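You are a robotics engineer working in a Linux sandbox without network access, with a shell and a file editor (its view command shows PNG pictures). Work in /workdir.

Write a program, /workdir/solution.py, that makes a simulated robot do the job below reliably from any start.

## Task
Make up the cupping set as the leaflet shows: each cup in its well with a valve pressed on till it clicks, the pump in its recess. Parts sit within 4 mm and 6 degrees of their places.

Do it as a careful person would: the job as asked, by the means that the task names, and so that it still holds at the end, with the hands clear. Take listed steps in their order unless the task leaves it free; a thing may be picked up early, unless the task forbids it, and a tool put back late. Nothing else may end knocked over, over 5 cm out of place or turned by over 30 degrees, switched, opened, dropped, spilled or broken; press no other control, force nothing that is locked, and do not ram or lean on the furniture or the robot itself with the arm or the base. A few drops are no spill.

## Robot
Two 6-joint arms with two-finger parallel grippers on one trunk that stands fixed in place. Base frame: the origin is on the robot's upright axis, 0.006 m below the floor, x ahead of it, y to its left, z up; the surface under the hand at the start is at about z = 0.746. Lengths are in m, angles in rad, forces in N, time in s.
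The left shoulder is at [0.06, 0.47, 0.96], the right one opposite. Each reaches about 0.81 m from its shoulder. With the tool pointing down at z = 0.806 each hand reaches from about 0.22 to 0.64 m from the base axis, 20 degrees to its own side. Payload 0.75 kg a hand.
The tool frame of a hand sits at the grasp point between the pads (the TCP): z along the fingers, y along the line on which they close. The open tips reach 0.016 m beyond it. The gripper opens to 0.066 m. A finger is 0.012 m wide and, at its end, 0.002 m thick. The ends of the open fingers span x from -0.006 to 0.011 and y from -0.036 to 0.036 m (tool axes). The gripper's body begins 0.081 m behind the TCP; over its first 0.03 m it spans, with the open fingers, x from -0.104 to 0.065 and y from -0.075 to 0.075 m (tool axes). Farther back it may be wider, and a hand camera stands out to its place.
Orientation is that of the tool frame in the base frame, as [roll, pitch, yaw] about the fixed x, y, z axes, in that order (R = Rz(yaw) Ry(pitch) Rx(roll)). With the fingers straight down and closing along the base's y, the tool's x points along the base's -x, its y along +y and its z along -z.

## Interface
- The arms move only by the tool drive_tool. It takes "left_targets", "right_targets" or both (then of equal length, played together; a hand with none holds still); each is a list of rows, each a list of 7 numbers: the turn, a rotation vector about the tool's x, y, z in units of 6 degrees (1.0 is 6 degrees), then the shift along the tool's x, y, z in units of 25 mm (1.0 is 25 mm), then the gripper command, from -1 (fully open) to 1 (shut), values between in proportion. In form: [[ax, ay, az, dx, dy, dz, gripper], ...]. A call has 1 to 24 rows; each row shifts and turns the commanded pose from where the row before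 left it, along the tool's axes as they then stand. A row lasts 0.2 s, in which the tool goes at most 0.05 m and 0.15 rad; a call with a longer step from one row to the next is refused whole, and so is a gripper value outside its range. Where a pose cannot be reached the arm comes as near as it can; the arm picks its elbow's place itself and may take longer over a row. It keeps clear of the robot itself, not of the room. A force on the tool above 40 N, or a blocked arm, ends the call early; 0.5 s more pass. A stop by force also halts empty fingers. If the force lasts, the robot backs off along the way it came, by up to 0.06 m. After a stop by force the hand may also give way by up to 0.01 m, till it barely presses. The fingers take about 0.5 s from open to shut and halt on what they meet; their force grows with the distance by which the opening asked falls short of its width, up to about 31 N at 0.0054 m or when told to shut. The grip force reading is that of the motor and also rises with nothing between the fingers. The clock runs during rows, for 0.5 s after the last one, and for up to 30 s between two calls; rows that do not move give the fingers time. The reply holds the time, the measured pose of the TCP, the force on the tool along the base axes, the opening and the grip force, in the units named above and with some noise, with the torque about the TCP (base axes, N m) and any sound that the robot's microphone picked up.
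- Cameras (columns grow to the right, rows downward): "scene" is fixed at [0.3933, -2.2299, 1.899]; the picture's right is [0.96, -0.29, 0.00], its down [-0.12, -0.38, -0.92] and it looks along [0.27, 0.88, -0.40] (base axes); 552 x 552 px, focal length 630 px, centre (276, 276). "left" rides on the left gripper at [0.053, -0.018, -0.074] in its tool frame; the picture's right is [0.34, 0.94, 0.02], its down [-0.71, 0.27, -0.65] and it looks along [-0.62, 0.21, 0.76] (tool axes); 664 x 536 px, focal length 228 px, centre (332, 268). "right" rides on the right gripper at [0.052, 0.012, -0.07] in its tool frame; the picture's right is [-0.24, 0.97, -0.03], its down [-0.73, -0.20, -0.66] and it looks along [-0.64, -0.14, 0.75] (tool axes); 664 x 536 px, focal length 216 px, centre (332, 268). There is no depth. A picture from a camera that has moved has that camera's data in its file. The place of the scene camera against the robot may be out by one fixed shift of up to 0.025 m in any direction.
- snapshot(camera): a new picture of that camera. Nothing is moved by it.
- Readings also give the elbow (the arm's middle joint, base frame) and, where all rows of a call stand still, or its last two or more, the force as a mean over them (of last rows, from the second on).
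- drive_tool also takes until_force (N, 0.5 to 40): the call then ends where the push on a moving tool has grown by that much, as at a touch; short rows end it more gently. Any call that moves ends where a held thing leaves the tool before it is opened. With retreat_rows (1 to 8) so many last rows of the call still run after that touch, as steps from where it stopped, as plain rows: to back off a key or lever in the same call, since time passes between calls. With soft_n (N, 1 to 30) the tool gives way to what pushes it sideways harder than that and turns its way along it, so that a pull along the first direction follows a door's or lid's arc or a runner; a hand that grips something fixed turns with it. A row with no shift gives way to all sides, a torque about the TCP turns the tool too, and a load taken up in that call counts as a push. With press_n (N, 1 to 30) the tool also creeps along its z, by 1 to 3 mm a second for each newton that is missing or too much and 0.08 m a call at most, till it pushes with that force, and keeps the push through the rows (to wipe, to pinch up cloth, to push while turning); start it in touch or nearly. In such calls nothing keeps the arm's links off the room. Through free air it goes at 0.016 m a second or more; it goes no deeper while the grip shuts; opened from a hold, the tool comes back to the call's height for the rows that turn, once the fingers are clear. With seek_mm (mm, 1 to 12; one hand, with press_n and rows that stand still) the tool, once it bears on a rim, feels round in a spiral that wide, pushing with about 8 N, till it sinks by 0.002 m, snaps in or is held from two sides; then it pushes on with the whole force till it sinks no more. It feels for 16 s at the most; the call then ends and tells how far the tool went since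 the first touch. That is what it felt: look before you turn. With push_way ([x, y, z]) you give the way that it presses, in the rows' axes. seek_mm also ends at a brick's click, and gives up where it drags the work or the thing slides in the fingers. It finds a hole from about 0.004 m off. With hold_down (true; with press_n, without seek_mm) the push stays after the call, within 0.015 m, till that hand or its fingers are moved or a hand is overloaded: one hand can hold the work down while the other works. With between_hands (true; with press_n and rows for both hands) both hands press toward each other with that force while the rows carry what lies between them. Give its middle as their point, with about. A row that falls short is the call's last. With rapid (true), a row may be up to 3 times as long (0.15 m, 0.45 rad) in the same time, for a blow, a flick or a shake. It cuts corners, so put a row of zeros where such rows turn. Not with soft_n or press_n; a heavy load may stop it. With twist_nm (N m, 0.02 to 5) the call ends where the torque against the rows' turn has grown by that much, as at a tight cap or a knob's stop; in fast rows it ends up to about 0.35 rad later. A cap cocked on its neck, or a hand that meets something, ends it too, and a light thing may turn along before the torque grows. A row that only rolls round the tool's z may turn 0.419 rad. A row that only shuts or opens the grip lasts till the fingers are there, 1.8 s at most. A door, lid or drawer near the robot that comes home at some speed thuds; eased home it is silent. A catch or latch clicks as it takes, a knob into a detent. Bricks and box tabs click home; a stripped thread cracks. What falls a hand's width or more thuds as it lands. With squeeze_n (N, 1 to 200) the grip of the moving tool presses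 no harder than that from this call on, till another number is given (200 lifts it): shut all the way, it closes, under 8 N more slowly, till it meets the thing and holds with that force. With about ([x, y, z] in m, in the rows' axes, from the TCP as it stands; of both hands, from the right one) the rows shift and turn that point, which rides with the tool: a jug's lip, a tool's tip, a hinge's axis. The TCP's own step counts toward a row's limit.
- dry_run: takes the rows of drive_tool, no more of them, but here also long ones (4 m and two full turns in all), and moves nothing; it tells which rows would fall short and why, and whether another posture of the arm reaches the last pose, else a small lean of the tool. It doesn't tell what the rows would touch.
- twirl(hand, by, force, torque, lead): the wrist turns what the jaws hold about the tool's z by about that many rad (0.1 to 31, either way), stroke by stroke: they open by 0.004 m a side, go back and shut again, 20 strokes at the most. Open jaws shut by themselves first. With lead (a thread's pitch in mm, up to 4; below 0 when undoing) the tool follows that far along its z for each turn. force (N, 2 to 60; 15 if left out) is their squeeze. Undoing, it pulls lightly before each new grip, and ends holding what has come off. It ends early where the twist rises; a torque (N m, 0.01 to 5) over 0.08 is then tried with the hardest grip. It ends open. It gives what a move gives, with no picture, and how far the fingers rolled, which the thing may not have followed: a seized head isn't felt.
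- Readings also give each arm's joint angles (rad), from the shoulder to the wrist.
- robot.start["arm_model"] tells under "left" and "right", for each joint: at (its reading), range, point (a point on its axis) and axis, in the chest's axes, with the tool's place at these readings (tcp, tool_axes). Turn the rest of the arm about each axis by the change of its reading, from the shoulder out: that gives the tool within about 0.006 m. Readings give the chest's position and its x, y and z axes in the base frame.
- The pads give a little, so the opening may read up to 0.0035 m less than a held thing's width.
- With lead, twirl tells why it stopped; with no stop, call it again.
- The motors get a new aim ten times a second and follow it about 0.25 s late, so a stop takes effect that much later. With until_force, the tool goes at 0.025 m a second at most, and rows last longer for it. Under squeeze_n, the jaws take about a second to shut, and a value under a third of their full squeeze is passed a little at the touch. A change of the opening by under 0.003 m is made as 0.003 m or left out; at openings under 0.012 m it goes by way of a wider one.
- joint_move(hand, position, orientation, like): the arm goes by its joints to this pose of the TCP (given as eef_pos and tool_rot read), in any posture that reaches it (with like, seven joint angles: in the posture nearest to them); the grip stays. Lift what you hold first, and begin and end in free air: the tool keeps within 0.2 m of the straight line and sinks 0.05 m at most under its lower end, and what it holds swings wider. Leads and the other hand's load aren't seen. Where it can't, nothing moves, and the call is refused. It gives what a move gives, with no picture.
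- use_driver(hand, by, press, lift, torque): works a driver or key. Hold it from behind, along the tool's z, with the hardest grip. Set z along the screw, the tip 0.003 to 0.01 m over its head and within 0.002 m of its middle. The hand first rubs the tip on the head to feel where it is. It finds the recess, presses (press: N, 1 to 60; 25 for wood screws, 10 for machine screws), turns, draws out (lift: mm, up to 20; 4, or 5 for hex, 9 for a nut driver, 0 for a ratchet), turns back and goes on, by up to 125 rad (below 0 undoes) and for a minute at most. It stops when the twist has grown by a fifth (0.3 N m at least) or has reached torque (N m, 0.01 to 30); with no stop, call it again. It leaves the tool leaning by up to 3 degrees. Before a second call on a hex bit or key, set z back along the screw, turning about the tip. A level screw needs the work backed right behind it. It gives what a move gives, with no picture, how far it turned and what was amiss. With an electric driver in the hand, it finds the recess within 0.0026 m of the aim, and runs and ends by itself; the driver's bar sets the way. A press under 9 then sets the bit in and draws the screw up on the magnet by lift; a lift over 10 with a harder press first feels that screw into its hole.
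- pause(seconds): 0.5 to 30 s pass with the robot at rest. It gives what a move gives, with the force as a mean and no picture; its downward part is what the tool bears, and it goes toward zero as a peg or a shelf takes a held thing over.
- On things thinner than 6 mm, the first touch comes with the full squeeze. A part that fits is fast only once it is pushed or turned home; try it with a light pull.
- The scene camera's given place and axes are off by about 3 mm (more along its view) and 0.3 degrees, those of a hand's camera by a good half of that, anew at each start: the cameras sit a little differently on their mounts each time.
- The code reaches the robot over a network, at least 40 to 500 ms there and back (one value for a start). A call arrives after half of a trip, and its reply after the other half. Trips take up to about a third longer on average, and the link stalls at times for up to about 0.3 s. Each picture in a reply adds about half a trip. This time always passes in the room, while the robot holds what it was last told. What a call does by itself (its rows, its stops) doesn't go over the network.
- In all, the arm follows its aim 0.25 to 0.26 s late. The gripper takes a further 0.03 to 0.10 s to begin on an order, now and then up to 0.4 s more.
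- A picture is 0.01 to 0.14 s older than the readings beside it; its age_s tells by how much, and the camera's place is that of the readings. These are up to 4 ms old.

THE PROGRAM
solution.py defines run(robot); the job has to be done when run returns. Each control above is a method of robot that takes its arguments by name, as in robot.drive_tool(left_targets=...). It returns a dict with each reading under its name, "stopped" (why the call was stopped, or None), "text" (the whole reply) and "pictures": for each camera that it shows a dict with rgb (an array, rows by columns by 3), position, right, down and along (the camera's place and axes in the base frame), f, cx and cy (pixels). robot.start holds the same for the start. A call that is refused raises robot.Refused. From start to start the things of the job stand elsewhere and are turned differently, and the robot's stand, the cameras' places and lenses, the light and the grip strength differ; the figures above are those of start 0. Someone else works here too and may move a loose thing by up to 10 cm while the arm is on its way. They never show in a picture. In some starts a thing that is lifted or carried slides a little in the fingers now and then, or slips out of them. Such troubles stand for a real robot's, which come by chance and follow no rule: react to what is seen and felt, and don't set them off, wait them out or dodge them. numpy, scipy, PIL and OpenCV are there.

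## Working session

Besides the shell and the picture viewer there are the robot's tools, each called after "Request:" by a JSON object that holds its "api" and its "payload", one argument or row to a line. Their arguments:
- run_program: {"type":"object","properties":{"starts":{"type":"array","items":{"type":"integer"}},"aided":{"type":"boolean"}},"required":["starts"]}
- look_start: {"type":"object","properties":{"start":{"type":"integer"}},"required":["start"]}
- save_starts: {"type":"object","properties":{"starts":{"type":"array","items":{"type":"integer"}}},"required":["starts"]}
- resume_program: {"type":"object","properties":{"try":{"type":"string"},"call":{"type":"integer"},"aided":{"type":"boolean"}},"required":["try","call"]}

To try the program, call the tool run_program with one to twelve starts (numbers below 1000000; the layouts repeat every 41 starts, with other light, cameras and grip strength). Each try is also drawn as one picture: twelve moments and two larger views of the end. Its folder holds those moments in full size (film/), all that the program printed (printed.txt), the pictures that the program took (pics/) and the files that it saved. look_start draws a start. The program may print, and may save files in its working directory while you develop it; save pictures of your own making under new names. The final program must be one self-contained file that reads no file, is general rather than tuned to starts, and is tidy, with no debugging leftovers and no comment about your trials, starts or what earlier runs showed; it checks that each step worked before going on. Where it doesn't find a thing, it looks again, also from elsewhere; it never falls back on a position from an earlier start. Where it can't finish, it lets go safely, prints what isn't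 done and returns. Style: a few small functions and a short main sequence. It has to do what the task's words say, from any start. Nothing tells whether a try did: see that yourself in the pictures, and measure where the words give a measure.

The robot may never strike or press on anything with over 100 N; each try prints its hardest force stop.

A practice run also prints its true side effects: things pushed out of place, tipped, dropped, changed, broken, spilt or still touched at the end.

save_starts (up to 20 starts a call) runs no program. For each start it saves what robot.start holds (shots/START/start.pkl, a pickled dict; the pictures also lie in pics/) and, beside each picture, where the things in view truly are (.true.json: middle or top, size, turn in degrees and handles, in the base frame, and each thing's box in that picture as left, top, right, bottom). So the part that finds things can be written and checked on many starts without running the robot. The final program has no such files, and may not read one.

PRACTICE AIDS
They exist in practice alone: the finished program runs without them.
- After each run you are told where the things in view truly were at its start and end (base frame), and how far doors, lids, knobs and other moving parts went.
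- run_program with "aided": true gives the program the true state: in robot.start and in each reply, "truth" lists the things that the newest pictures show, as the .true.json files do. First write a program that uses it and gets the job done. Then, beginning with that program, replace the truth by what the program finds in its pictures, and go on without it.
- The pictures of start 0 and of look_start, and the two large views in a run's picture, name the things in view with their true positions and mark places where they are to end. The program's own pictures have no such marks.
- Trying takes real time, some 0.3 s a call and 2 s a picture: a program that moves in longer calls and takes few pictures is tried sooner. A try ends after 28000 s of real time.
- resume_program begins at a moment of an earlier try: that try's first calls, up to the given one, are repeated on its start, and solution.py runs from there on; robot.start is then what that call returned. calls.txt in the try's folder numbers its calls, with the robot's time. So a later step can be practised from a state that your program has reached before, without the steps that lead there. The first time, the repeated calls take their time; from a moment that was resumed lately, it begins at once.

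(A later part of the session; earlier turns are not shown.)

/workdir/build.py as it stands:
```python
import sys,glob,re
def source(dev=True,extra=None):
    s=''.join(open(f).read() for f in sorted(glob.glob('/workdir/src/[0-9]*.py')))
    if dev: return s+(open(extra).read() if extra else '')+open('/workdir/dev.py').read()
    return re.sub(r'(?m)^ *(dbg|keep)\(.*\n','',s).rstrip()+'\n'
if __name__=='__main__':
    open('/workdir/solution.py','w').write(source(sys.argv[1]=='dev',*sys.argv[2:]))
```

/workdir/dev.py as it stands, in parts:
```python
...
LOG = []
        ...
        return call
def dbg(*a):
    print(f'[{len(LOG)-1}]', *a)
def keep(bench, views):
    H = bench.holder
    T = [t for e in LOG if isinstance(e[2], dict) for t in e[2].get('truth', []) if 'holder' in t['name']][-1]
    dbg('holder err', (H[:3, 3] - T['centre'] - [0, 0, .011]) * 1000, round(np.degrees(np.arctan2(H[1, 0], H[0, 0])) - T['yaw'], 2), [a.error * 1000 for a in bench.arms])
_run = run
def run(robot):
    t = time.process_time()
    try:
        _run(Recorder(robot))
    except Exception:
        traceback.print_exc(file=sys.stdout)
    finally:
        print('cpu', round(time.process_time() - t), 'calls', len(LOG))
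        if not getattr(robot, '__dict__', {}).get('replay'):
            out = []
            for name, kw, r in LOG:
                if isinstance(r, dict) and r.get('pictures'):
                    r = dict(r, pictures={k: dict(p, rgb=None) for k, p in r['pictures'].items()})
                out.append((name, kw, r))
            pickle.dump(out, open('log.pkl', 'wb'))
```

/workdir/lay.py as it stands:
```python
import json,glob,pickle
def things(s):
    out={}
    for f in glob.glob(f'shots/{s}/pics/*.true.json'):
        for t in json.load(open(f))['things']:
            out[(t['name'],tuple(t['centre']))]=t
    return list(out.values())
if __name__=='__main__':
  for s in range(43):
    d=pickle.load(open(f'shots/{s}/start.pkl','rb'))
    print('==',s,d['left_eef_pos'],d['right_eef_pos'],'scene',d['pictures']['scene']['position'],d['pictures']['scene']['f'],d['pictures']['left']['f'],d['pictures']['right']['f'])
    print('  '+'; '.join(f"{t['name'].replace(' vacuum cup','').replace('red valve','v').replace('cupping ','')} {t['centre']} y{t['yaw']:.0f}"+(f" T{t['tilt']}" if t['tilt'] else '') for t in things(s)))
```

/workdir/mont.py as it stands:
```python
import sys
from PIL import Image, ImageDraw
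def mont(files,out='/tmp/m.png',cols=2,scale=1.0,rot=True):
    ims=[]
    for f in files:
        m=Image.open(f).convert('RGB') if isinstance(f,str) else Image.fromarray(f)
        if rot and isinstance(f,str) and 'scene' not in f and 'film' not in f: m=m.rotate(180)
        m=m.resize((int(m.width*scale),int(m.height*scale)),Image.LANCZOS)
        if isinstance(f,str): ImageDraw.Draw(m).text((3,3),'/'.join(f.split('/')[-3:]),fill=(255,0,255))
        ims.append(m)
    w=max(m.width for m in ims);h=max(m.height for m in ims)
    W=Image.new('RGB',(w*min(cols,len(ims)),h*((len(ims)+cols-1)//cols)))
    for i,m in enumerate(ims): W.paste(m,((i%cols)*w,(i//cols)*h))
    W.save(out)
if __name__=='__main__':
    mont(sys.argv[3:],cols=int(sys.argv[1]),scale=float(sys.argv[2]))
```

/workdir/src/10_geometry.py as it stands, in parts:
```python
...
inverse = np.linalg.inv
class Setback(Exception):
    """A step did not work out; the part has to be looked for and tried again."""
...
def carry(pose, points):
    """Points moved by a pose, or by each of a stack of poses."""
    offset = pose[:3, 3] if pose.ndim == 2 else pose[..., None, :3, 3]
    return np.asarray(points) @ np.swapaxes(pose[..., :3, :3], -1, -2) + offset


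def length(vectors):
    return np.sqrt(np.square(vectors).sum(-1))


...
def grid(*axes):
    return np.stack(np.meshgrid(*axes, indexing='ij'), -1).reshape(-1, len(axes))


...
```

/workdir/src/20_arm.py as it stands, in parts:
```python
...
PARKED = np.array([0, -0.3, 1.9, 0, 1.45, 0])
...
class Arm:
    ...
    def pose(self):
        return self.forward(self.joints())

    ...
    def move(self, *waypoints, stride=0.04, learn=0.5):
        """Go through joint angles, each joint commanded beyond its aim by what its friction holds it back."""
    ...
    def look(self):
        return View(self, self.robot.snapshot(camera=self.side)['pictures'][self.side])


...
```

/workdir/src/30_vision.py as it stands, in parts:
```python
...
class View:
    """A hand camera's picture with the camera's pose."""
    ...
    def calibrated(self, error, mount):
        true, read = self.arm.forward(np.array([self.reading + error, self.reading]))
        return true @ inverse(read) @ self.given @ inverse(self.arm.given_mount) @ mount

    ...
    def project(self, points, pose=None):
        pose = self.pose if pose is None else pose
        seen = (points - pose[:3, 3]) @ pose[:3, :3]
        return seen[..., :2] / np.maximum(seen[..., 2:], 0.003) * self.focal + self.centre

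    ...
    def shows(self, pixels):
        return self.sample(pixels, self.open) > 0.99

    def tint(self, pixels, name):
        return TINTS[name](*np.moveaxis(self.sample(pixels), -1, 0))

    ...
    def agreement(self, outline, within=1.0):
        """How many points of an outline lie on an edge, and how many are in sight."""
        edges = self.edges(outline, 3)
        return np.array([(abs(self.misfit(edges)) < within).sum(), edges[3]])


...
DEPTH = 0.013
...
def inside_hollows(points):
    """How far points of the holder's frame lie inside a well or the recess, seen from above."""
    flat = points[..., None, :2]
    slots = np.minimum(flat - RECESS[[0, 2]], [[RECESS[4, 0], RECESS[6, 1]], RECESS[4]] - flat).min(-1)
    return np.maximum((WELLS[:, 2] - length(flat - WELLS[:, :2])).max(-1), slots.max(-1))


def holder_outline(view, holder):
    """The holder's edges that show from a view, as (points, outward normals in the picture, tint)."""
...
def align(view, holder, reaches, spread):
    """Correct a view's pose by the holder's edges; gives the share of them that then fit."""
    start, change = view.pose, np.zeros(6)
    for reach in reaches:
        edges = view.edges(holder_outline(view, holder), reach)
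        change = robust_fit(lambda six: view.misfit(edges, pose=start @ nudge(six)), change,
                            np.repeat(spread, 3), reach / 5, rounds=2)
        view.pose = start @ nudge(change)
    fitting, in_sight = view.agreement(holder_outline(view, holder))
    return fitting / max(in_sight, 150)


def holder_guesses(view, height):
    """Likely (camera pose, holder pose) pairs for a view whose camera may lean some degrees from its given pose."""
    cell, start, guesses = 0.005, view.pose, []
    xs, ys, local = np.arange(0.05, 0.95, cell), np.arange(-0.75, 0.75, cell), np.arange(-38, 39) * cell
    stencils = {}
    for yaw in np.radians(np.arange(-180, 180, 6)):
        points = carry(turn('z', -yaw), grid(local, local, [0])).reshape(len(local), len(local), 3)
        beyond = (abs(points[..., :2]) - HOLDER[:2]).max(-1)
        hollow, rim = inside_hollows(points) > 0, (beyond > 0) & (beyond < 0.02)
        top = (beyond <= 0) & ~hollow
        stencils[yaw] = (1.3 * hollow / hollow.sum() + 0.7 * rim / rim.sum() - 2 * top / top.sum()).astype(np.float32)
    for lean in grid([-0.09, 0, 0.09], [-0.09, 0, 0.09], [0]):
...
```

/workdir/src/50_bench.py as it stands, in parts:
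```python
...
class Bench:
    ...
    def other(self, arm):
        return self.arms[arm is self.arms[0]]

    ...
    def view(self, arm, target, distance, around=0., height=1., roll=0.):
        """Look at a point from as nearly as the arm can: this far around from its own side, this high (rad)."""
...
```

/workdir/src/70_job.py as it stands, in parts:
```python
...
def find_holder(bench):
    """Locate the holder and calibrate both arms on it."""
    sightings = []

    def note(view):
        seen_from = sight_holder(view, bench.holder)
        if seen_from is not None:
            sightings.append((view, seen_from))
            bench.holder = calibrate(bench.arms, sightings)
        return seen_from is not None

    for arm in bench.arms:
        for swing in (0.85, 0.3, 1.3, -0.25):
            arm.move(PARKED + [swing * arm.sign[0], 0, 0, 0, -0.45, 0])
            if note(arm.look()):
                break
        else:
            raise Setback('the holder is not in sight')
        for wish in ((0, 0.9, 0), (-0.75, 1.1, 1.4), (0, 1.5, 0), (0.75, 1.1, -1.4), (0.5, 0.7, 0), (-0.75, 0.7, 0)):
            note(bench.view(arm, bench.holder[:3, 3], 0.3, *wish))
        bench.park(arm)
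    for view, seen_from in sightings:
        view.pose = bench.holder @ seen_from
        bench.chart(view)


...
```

View /tmp/m.png

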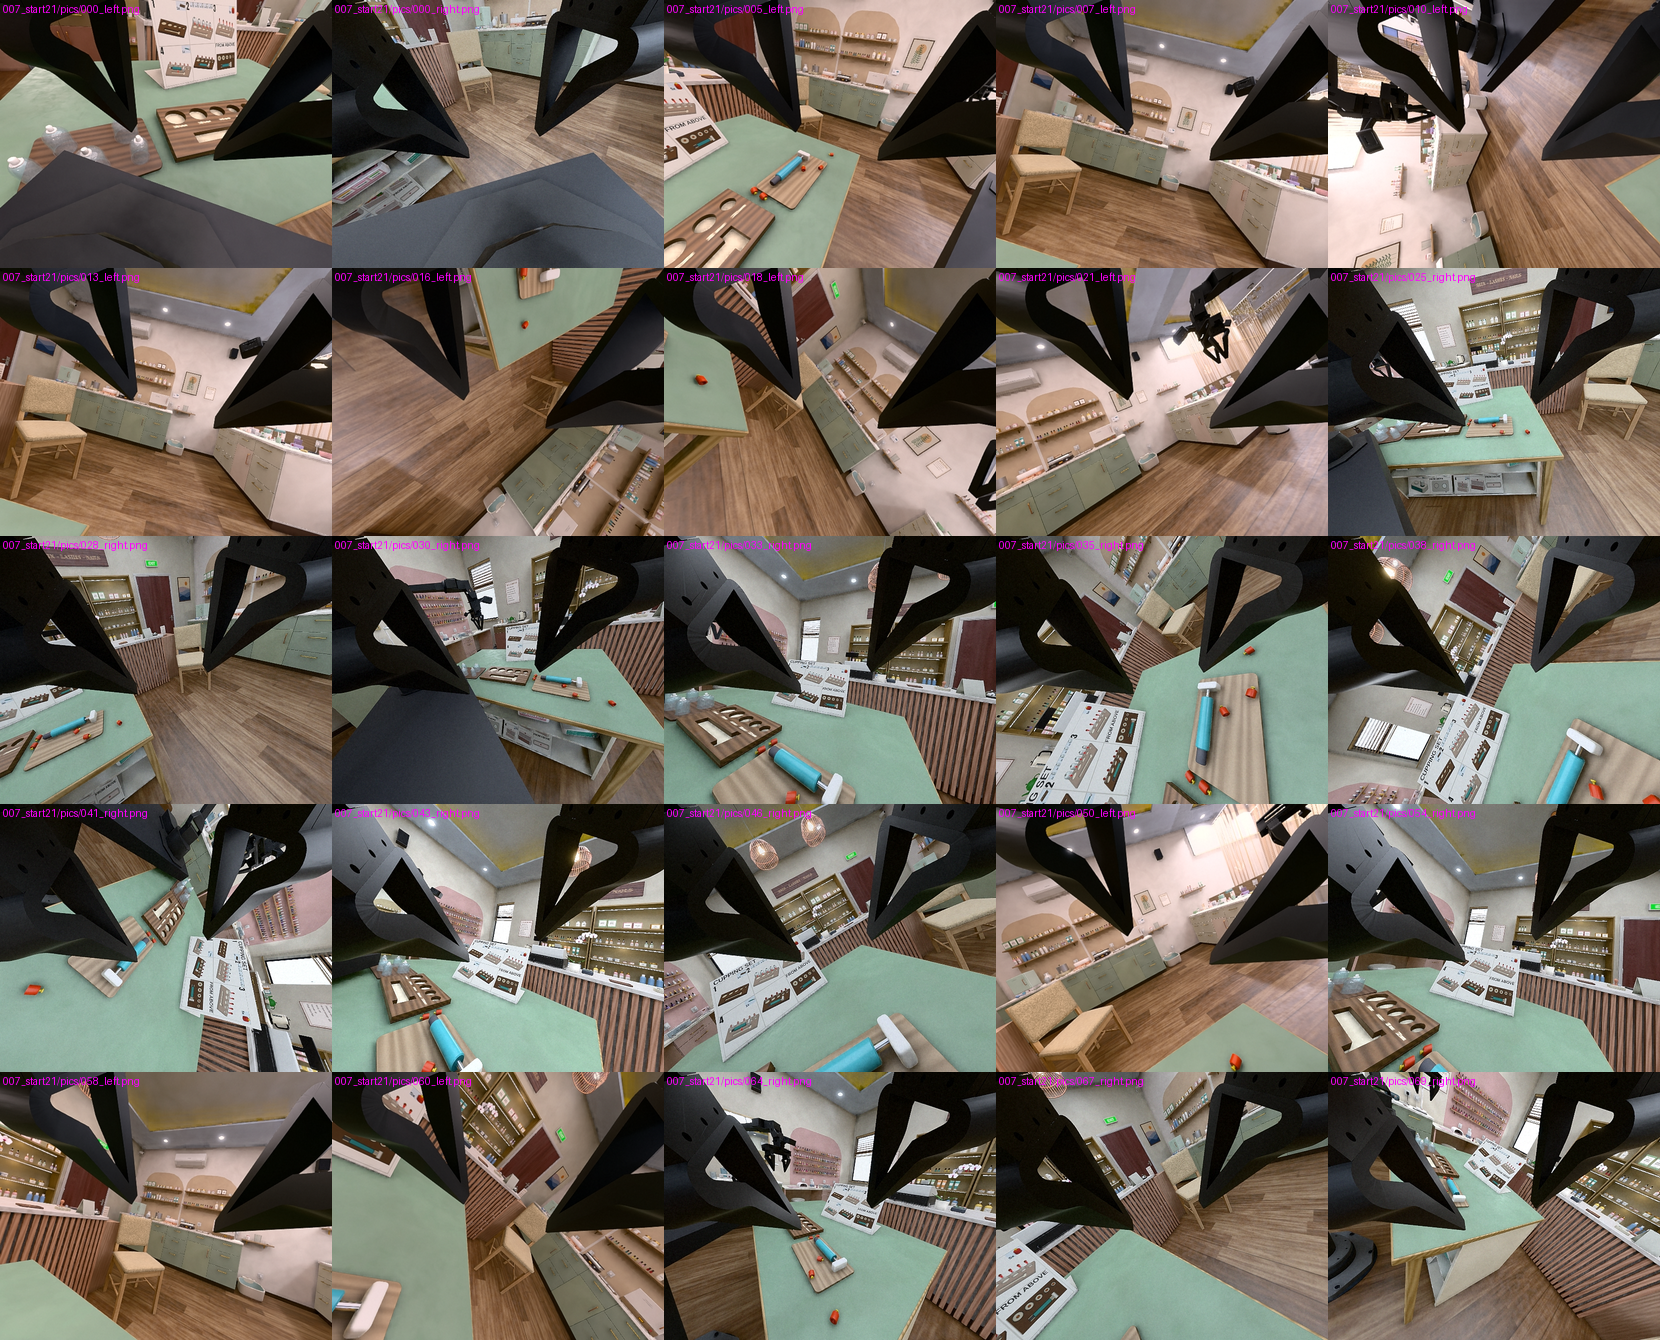

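```bash
cd /workdir && python3 - <<'EOF'
p='/workdir/src/30_vision.py';s=open(p).read()
s=s.replace('''    fitting, in_sight = view.agreement(holder_outline(view, holder))
    return fitting / max(in_sight, 150)
''','''    fitting, in_sight = view.agreement(holder_outline(view, holder))
    plausible = length(change[:3]) < 0.12 and length(change[3:]) < 0.25 and shows_hollows(view, holder)
    return plausible * fitting / max(in_sight, 150)


def shows_hollows(view, holder):
    """Whether the floors of the wells and the recess are plainly lighter than the top around them."""
    eye = carry(inverse(holder), view.pose[:3, 3])
    top = grid(np.arange(-0.15, 0.15, 0.004), np.arange(-0.08, 0.08, 0.004), [0])
    pixels = view.project(carry(holder, top))
    light, shown = view.tint(pixels, 'light'), view.shows(pixels)
    floors = light[shown & (np.minimum(inside_hollows(top), inside_hollows(top + (top - eye) * DEPTH / eye[2])) > 0.002)]
    wood = light[shown & (inside_hollows(top) < -0.003)]
    return min(len(floors), len(wood)) > 150 and np.percentile(floors, 50) > 1.15 * np.percentile(wood, 80)
''')
open(p,'w').write(s)
p='/workdir/src/70_job.py';s=open(p).read()
a=s.index("    for arm in bench.arms:\n        for swing");b=s.index("        for wish in")
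s=s[:a]+'''    for swing, first in itertools.product((0.8, 0.25, 1.2, -0.3), bench.arms):
        first.move(PARKED + [swing * first.sign[0], 0.15, -0.2, 0, -0.35, 0])
        if note(first.look()):
            break
        first.move(PARKED)
    else:
        raise Setback('the holder is not in sight')
    for arm in (first, bench.other(first)):
'''+s[b:]
s=s.replace("        return seen_from is not None","        dbg('sight', view.arm.side, seen_from is not None and (bench.holder[:3, 3] * 1000).round(1))\n        return seen_from is not None")
open(p,'w').write(s)
p='/workdir/dev.py';s=open(p).read()
s=s.replace('''def dbg(*a):
    print(f'[{len(LOG)-1}]', *a)''','''NOTES = []
def dbg(*a):
    NOTES.append(f'[{len(LOG)-1}] ' + ' '.join(map(str, a)))
    if globals().get('LOUD'): print(NOTES[-1])''').replace("    dbg('holder err'","    print('holder err'").replace("            pickle.dump(out","            open('notes.txt', 'w').write('\\n'.join(NOTES) + '\\n')\n            pickle.dump(out")
open(p,'w').write(s)
EOF
python3 build.py dev && python3 -c "import solution"
```

```text
(no output)
```

Request:
{"api": "run_program", "payload": {
  "starts": [21,3,27,39,5,12],
  "aided": true
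}}

```text
start 21: the program ran to its end; ended at 134 s after 65 calls; force stops 0; side effects: none; picture: runs/008_start21/film.png
truly, at the start (base frame, m): cupping holder middle [0.429, 0.39, 0.746], turned -55.0 degrees; broad vacuum cup middle [0.296, 0.598, 0.776], turned 36.0 degrees; large vacuum cup middle [0.199, 0.606, 0.776], turned -50.0 degrees; medium vacuum cup middle [0.216, 0.694, 0.776], turned -73.0 degrees; small vacuum cup middle [0.252, 0.542, 0.776], turned -49.0 degrees; slim vacuum cup middle [0.151, 0.682, 0.776], turned 150.0 degrees; hand pump middle [0.603, 0.119, 0.759], turned -58.0 degrees; vacuum cup board middle [0.232, 0.633, 0.74], turned -49.0 degrees
truly, at the end (base frame, m): cupping holder middle [0.429, 0.39, 0.746], turned -55.0 degrees; broad vacuum cup middle [0.296, 0.598, 0.776], turned 36.0 degrees; large vacuum cup middle [0.199, 0.606, 0.776], turned -50.0 degrees; medium vacuum cup middle [0.216, 0.694, 0.776], turned -73.0 degrees; small vacuum cup middle [0.252, 0.542, 0.776], turned -49.0 degrees; hand pump middle [0.603, 0.119, 0.759], turned -58.0 degrees; red valve middle [0.625, -0.084, 0.743], turned 151.0 degrees; red valve middle [0.558, 0.247, 0.744], turned 170.0 degrees; red valve middle [0.526, 0.227, 0.744], turned -159.0 degrees; red valve middle [0.583, 0.077, 0.753], turned -18.0 degrees; red valve middle [0.56, 0.01, 0.753], turned -71.0 degrees; vacuum cup board middle [0.232, 0.633, 0.74], turned -49.0 degrees
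holder err [-2.1 -3.4 -1.3] 0.01 [array([-14. ,  -0.6,   3.1,  13.8,   4.3,  25.4]), array([ 12.1,   4.2,   3.1, -63.6,  38.6,  24.6])]
cpu 9 calls 66

start 3: the program ran to its end; ended at 91 s after 48 calls; force stops 0; side effects: none; picture: runs/008_start3/film.png
truly, at the start (base frame, m): cupping holder middle [0.552, -0.043, 0.745], turned -98.0 degrees; broad vacuum cup middle [0.628, 0.268, 0.775], turned -97.0 degrees; large vacuum cup middle [0.533, 0.28, 0.775], turned -98.0 degrees; medium vacuum cup middle [0.652, 0.339, 0.775], turned 40.0 degrees; small vacuum cup middle [0.576, 0.171, 0.775], turned -130.0 degrees; hand pump middle [0.54, -0.401, 0.758], turned -162.0 degrees; red valve middle [0.454, -0.251, 0.754], turned 82.0 degrees; red valve middle [0.53, -0.215, 0.745], turned 75.0 degrees; red valve middle [0.436, -0.353, 0.754], turned 73.0 degrees; red valve middle [0.396, -0.409, 0.745], turned -75.0 degrees; red valve middle [0.439, -0.457, 0.752], turned -96.0 degrees; valve board middle [0.488, -0.352, 0.739], turned -98.0 degrees; vacuum cup board middle [0.577, 0.271, 0.739], turned -98.0 degrees
truly, at the end (base frame, m): cupping holder middle [0.552, -0.043, 0.745], turned -98.0 degrees; broad vacuum cup middle [0.628, 0.268, 0.775], turned -97.0 degrees; large vacuum cup middle [0.533, 0.28, 0.775], turned -98.0 degrees; medium vacuum cup middle [0.652, 0.339, 0.775], turned 40.0 degrees; small vacuum cup middle [0.576, 0.171, 0.775], turned -130.0 degrees; slim vacuum cup middle [0.529, 0.371, 0.775], turned -23.0 degrees; hand pump middle [0.54, -0.401, 0.758], turned -162.0 degrees; red valve middle [0.454, -0.251, 0.754], turned 82.0 degrees; red valve middle [0.53, -0.215, 0.745], turned 75.0 degrees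; red valve middle [0.436, -0.353, 0.754], turned 73.0 degrees; red valve middle [0.396, -0.409, 0.745], turned -75.0 degrees; red valve middle [0.439, -0.457, 0.752], turned -96.0 degrees; valve board middle [0.488, -0.352, 0.739], turned -98.0 degrees; vacuum cup board middle [0.577, 0.271, 0.739], turned -98.0 degrees
holder err [0.1 3.1 1.2] 0.3 [array([ 15. ,  -0.6,   1.9, -19.3,  25.4,  24.1]), array([-0.6, -2.7,  2.1, 16. , -9.3, -5.8])]
cpu 5 calls 49

start 27: the program ran to its end; ended at 90 s after 48 calls; force stops 0; side effects: none; picture: runs/008_start27/film.png
truly, at the start (base frame, m): cupping holder middle [0.432, -0.003, 0.743], turned -82.0 degrees; broad vacuum cup middle [0.431, 0.255, 0.773], turned -103.0 degrees; large vacuum cup middle [0.316, 0.316, 0.773], turned -82.0 degrees; medium vacuum cup middle [0.207, 0.382, 0.753], turned 73.0 degrees; small vacuum cup middle [0.328, 0.233, 0.773], turned -82.0 degrees; slim vacuum cup middle [0.299, 0.385, 0.773], turned 148.0 degrees; hand pump middle [0.494, -0.308, 0.756], turned -74.0 degrees; red valve middle [0.4, -0.378, 0.749], turned 155.0 degrees; red valve middle [0.403, -0.262, 0.752], turned 99.0 degrees; red valve middle [0.397, -0.322, 0.749], turned 37.0 degrees; red valve middle [0.482, -0.417, 0.749], turned -123.0 degrees; red valve middle [0.436, -0.459, 0.74], turned -62.0 degrees; valve board middle [0.458, -0.302, 0.736], turned -81.0 degrees; vacuum cup board middle [0.36, 0.32, 0.736], turned -82.0 degrees
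truly, at the end (base frame, m): cupping holder middle [0.432, -0.003, 0.743], turned -82.0 degrees; broad vacuum cup middle [0.431, 0.255, 0.773], turned -103.0 degrees; large vacuum cup middle [0.316, 0.316, 0.773], turned -82.0 degrees; medium vacuum cup middle [0.207, 0.382, 0.753], turned 73.0 degrees; small vacuum cup middle [0.328, 0.233, 0.773], turned -82.0 degrees; slim vacuum cup middle [0.299, 0.385, 0.773], turned 148.0 degrees; hand pump middle [0.494, -0.308, 0.756], turned -74.0 degrees; red valve middle [0.4, -0.378, 0.749], turned 155.0 degrees; red valve middle [0.403, -0.262, 0.752], turned 99.0 degrees; red valve middle [0.397, -0.322, 0.749], turned 37.0 degrees; red valve middle [0.482, -0.417, 0.749], turned -123.0 degrees; red valve middle [0.436, -0.459, 0.74], turned -62.0 degrees; vacuum cup board middle [0.36, 0.32, 0.736], turned -82.0 degrees; valve board middle [0.458, -0.302, 0.736], turned -81.0 degrees
holder err [-3.7 -0.5 -0. ] 0.02 [array([ 5. ,  3.1, -6.9, -9.5, 33.4, 24. ]), array([ 21.5,   5.7,  -2.3, -60.1,   9. , -26.2])]
cpu 5 calls 49

start 39: the program ran to its end; ended at 92 s after 48 calls; force stops 0; side effects: none; picture: runs/008_start39/film.png
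truly, at the start (base frame, m): cupping holder middle [0.456, 0.001, 0.756], turned -98.0 degrees; broad vacuum cup middle [0.568, 0.273, 0.783], turned -129.0 degrees; large vacuum cup middle [0.478, 0.377, 0.786], turned -138.0 degrees; medium vacuum cup middle [0.537, 0.377, 0.786], turned 163.0 degrees; small vacuum cup middle [0.494, 0.214, 0.786], turned 135.0 degrees; slim vacuum cup middle [0.416, 0.422, 0.786], turned -168.0 degrees; hand pump middle [0.448, -0.268, 0.769], turned -115.0 degrees; red valve middle [0.337, -0.205, 0.765], turned 80.0 degrees; red valve middle [0.322, -0.316, 0.763], turned -146.0 degrees; red valve middle [0.261, -0.385, 0.756], turned -137.0 degrees; red valve middle [0.415, -0.417, 0.763], turned 74.0 degrees; red valve middle [0.32, -0.47, 0.753], turned -162.0 degrees; vacuum cup board middle [0.474, 0.313, 0.75], turned -100.0 degrees; valve board middle [0.368, -0.308, 0.75], turned -100.0 degrees; cupping set leaflet middle [0.793, -0.025, 0.878], turned -97.0 degrees
truly, at the end (base frame, m): cupping holder middle [0.456, 0.001, 0.756], turned -98.0 degrees; broad vacuum cup middle [0.568, 0.273, 0.783], turned -129.0 degrees; large vacuum cup middle [0.478, 0.377, 0.786], turned -138.0 degrees; medium vacuum cup middle [0.537, 0.377, 0.786], turned 163.0 degrees; small vacuum cup middle [0.494, 0.214, 0.786], turned 135.0 degrees; slim vacuum cup middle [0.416, 0.422, 0.786], turned -168.0 degrees; hand pump middle [0.448, -0.268, 0.769], turned -115.0 degrees; red valve middle [0.337, -0.205, 0.765], turned 80.0 degrees; red valve middle [0.322, -0.316, 0.763], turned -146.0 degrees; red valve middle [0.261, -0.385, 0.756], turned -137.0 degrees; red valve middle [0.415, -0.417, 0.763], turned 74.0 degrees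; red valve middle [0.32, -0.47, 0.753], turned -162.0 degrees; valve board middle [0.368, -0.308, 0.75], turned -100.0 degrees; vacuum cup board middle [0.474, 0.313, 0.75], turned -100.0 degrees
holder err [ 0.9 -9.5 -0.2] -0.85 [array([ -1.6,   0.9,  -5.4, -43.8, -34.2,   1. ]), array([ 16.3,   8. ,  -6. , -99.7,  32.9, -53.3])]
cpu 6 calls 49

start 5: the program ran to its end; ended at 88 s after 48 calls; force stops 0; side effects: none; picture: runs/008_start5/film.png
truly, at the start (base frame, m): cupping holder middle [0.425, -0.058, 0.757], turned -101.0 degrees; broad vacuum cup middle [0.495, 0.201, 0.787], turned -101.0 degrees; large vacuum cup middle [0.428, 0.267, 0.787], turned -110.0 degrees; medium vacuum cup middle [0.472, 0.31, 0.787], turned 37.0 degrees; small vacuum cup middle [0.399, 0.188, 0.787], turned -110.0 degrees; slim vacuum cup middle [0.425, 0.334, 0.787], turned -111.0 degrees; hand pump middle [0.42, -0.382, 0.77], turned 95.0 degrees; red valve middle [0.408, -0.25, 0.754], turned 98.0 degrees; red valve middle [0.337, -0.451, 0.763], turned 14.0 degrees; red valve middle [0.292, -0.446, 0.763], turned -26.0 degrees; red valve middle [0.284, -0.393, 0.757], turned 108.0 degrees; red valve middle [0.293, -0.518, 0.754], turned -77.0 degrees; valve board middle [0.372, -0.379, 0.751], turned -102.0 degrees; vacuum cup board middle [0.47, 0.25, 0.751], turned -110.0 degrees; cupping set leaflet middle [0.694, -0.14, 0.879], turned -91.0 degrees
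truly, at the end (base frame, m): cupping holder middle [0.425, -0.058, 0.757], turned -101.0 degrees; broad vacuum cup middle [0.495, 0.201, 0.787], turned -101.0 degrees; large vacuum cup middle [0.428, 0.267, 0.787], turned -110.0 degrees; medium vacuum cup middle [0.472, 0.31, 0.787], turned 37.0 degrees; small vacuum cup middle [0.399, 0.188, 0.787], turned -110.0 degrees; slim vacuum cup middle [0.425, 0.334, 0.787], turned -111.0 degrees; hand pump middle [0.42, -0.382, 0.77], turned 95.0 degrees; red valve middle [0.408, -0.25, 0.754], turned 98.0 degrees; red valve middle [0.337, -0.451, 0.763], turned 14.0 degrees; red valve middle [0.292, -0.446, 0.763], turned -26.0 degrees; red valve middle [0.284, -0.393, 0.757], turned 108.0 degrees; red valve middle [0.293, -0.518, 0.754], turned -77.0 degrees; valve board middle [0.372, -0.379, 0.751], turned -102.0 degrees; vacuum cup board middle [0.47, 0.25, 0.751], turned -110.0 degrees
holder err [ 1.4 -5.7  0.8] -0.75 [array([-19.7,   0.8,  -3.7,  16.7, -37.4, -23. ]), array([ -7.4,   6.1,  -5.8, -26.8,  39. ,  35.9])]
cpu 5 calls 49

start 12: the program ran to its end; ended at 90 s after 48 calls; force stops 0; side effects: none; picture: runs/008_start12/film.png
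truly, at the start (base frame, m): cupping holder middle [0.506, 0.072, 0.759], turned -89.0 degrees; broad vacuum cup middle [0.501, 0.363, 0.789], turned -31.0 degrees; large vacuum cup middle [0.446, 0.42, 0.789], turned -83.0 degrees; medium vacuum cup middle [0.507, 0.451, 0.789], turned -156.0 degrees; small vacuum cup middle [0.522, 0.272, 0.789], turned 179.0 degrees; slim vacuum cup middle [0.423, 0.481, 0.789], turned -33.0 degrees; hand pump middle [0.513, -0.244, 0.772], turned -80.0 degrees; red valve middle [0.445, -0.144, 0.768], turned 92.0 degrees; red valve middle [0.446, -0.192, 0.768], turned 92.0 degrees; red valve middle [0.551, -0.346, 0.765], turned 54.0 degrees; red valve middle [0.555, -0.123, 0.765], turned -170.0 degrees; red valve middle [0.502, -0.382, 0.756], turned -84.0 degrees; vacuum cup board middle [0.475, 0.386, 0.752], turned -88.0 degrees; valve board middle [0.496, -0.238, 0.752], turned -88.0 degrees
truly, at the end (base frame, m): cupping holder middle [0.506, 0.072, 0.759], turned -89.0 degrees; broad vacuum cup middle [0.501, 0.363, 0.789], turned -31.0 degrees; large vacuum cup middle [0.446, 0.42, 0.789], turned -83.0 degrees; medium vacuum cup middle [0.507, 0.451, 0.789], turned -156.0 degrees; small vacuum cup middle [0.522, 0.272, 0.789], turned 179.0 degrees; slim vacuum cup middle [0.423, 0.481, 0.789], turned -33.0 degrees; hand pump middle [0.513, -0.244, 0.772], turned -80.0 degrees; red valve middle [0.445, -0.144, 0.768], turned 92.0 degrees; red valve middle [0.446, -0.192, 0.768], turned 92.0 degrees; red valve middle [0.551, -0.346, 0.765], turned 54.0 degrees; red valve middle [0.555, -0.123, 0.765], turned -170.0 degrees; red valve middle [0.502, -0.382, 0.756], turned -84.0 degrees; vacuum cup board middle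 [0.475, 0.386, 0.752], turned -88.0 degrees; valve board middle [0.496, -0.238, 0.752], turned -88.0 degrees
holder err [-1.9 -0.5  0.5] -0.54 [array([  1.8,  -1.4,   3.4, -10.3,   2.4,  19.8]), array([-31.2,  -7.2,   4.4,  74.5,  34.8, -88.9])]
cpu 5 calls 49
```

```bash
cd /workdir && cat > off.py <<'EOF'
import pickle,glob,json,time
from PIL import Image
from build import source
exec(source(True))
from mont import mont
import lay
def load(run):
    L=pickle.load(open(f'runs/{run}/log.pkl','rb'))
    F=sorted([f for f in glob.glob(f'runs/{run}/pics/*.png') if '/000_' not in f],key=lambda f:int(f.split('/')[-1].split('_')[0]))
    snaps=[e for e in L if e[0]=='snapshot']
    assert len(F)==len(snaps),(len(F),len(snaps))
    for f,e in zip(F,snaps):
        for p in e[2]['pictures'].values(): p['file']=f
    return L
def pic(e):
    (h,p),=e[2]['pictures'].items()
    return h,dict(p,rgb=np.array(Image.open(p['file']).convert('RGB')))
class End(BaseException): pass
class Replay:
    class Refused(Exception): pass
    def __init__(s,L,stop=None): s.L=L;s.i=0;s.start=L[0][2];s.replay=True;s.stop=stop or len(L)-1
    def __getattr__(s,name):
        def call(**kw):
            s.i+=1
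            if s.i>s.stop or s.L[s.i][0]!=name: raise End(s.i)
            e=s.L[s.i]
            if isinstance(e[2],str): raise s.Refused(e[2])
            if name=='snapshot':
                h,p=pic(e);return dict(e[2],pictures={h:p})
            return e[2]
        return call
def views(L,bench,lo=0,hi=10**9):
    out=[];last=L[0][2]
    for i,e in enumerate(L[1:hi+1],1):
        if e[0]=='snapshot':
            if i<lo: continue
            h,p=pic(e);arm=bench.arms[h=='right'];arm.reply=last;v=View(arm,p);v.i=i;v.rgb=p['rgb'];v.truth=e[2].get('truth');out.append(v)
        elif isinstance(e[2],dict): last=e[2]
    return out
def recal(V):
    for v in V: v.pose=v.calibrated(v.arm.error,v.arm.mount)
EOF
python3 mont.py 4 0.62 $(for r in 008_start3 008_start39 008_start5; do ls runs/$r/pics/*.png | tail -8; done)
```

```text
(no output)
```

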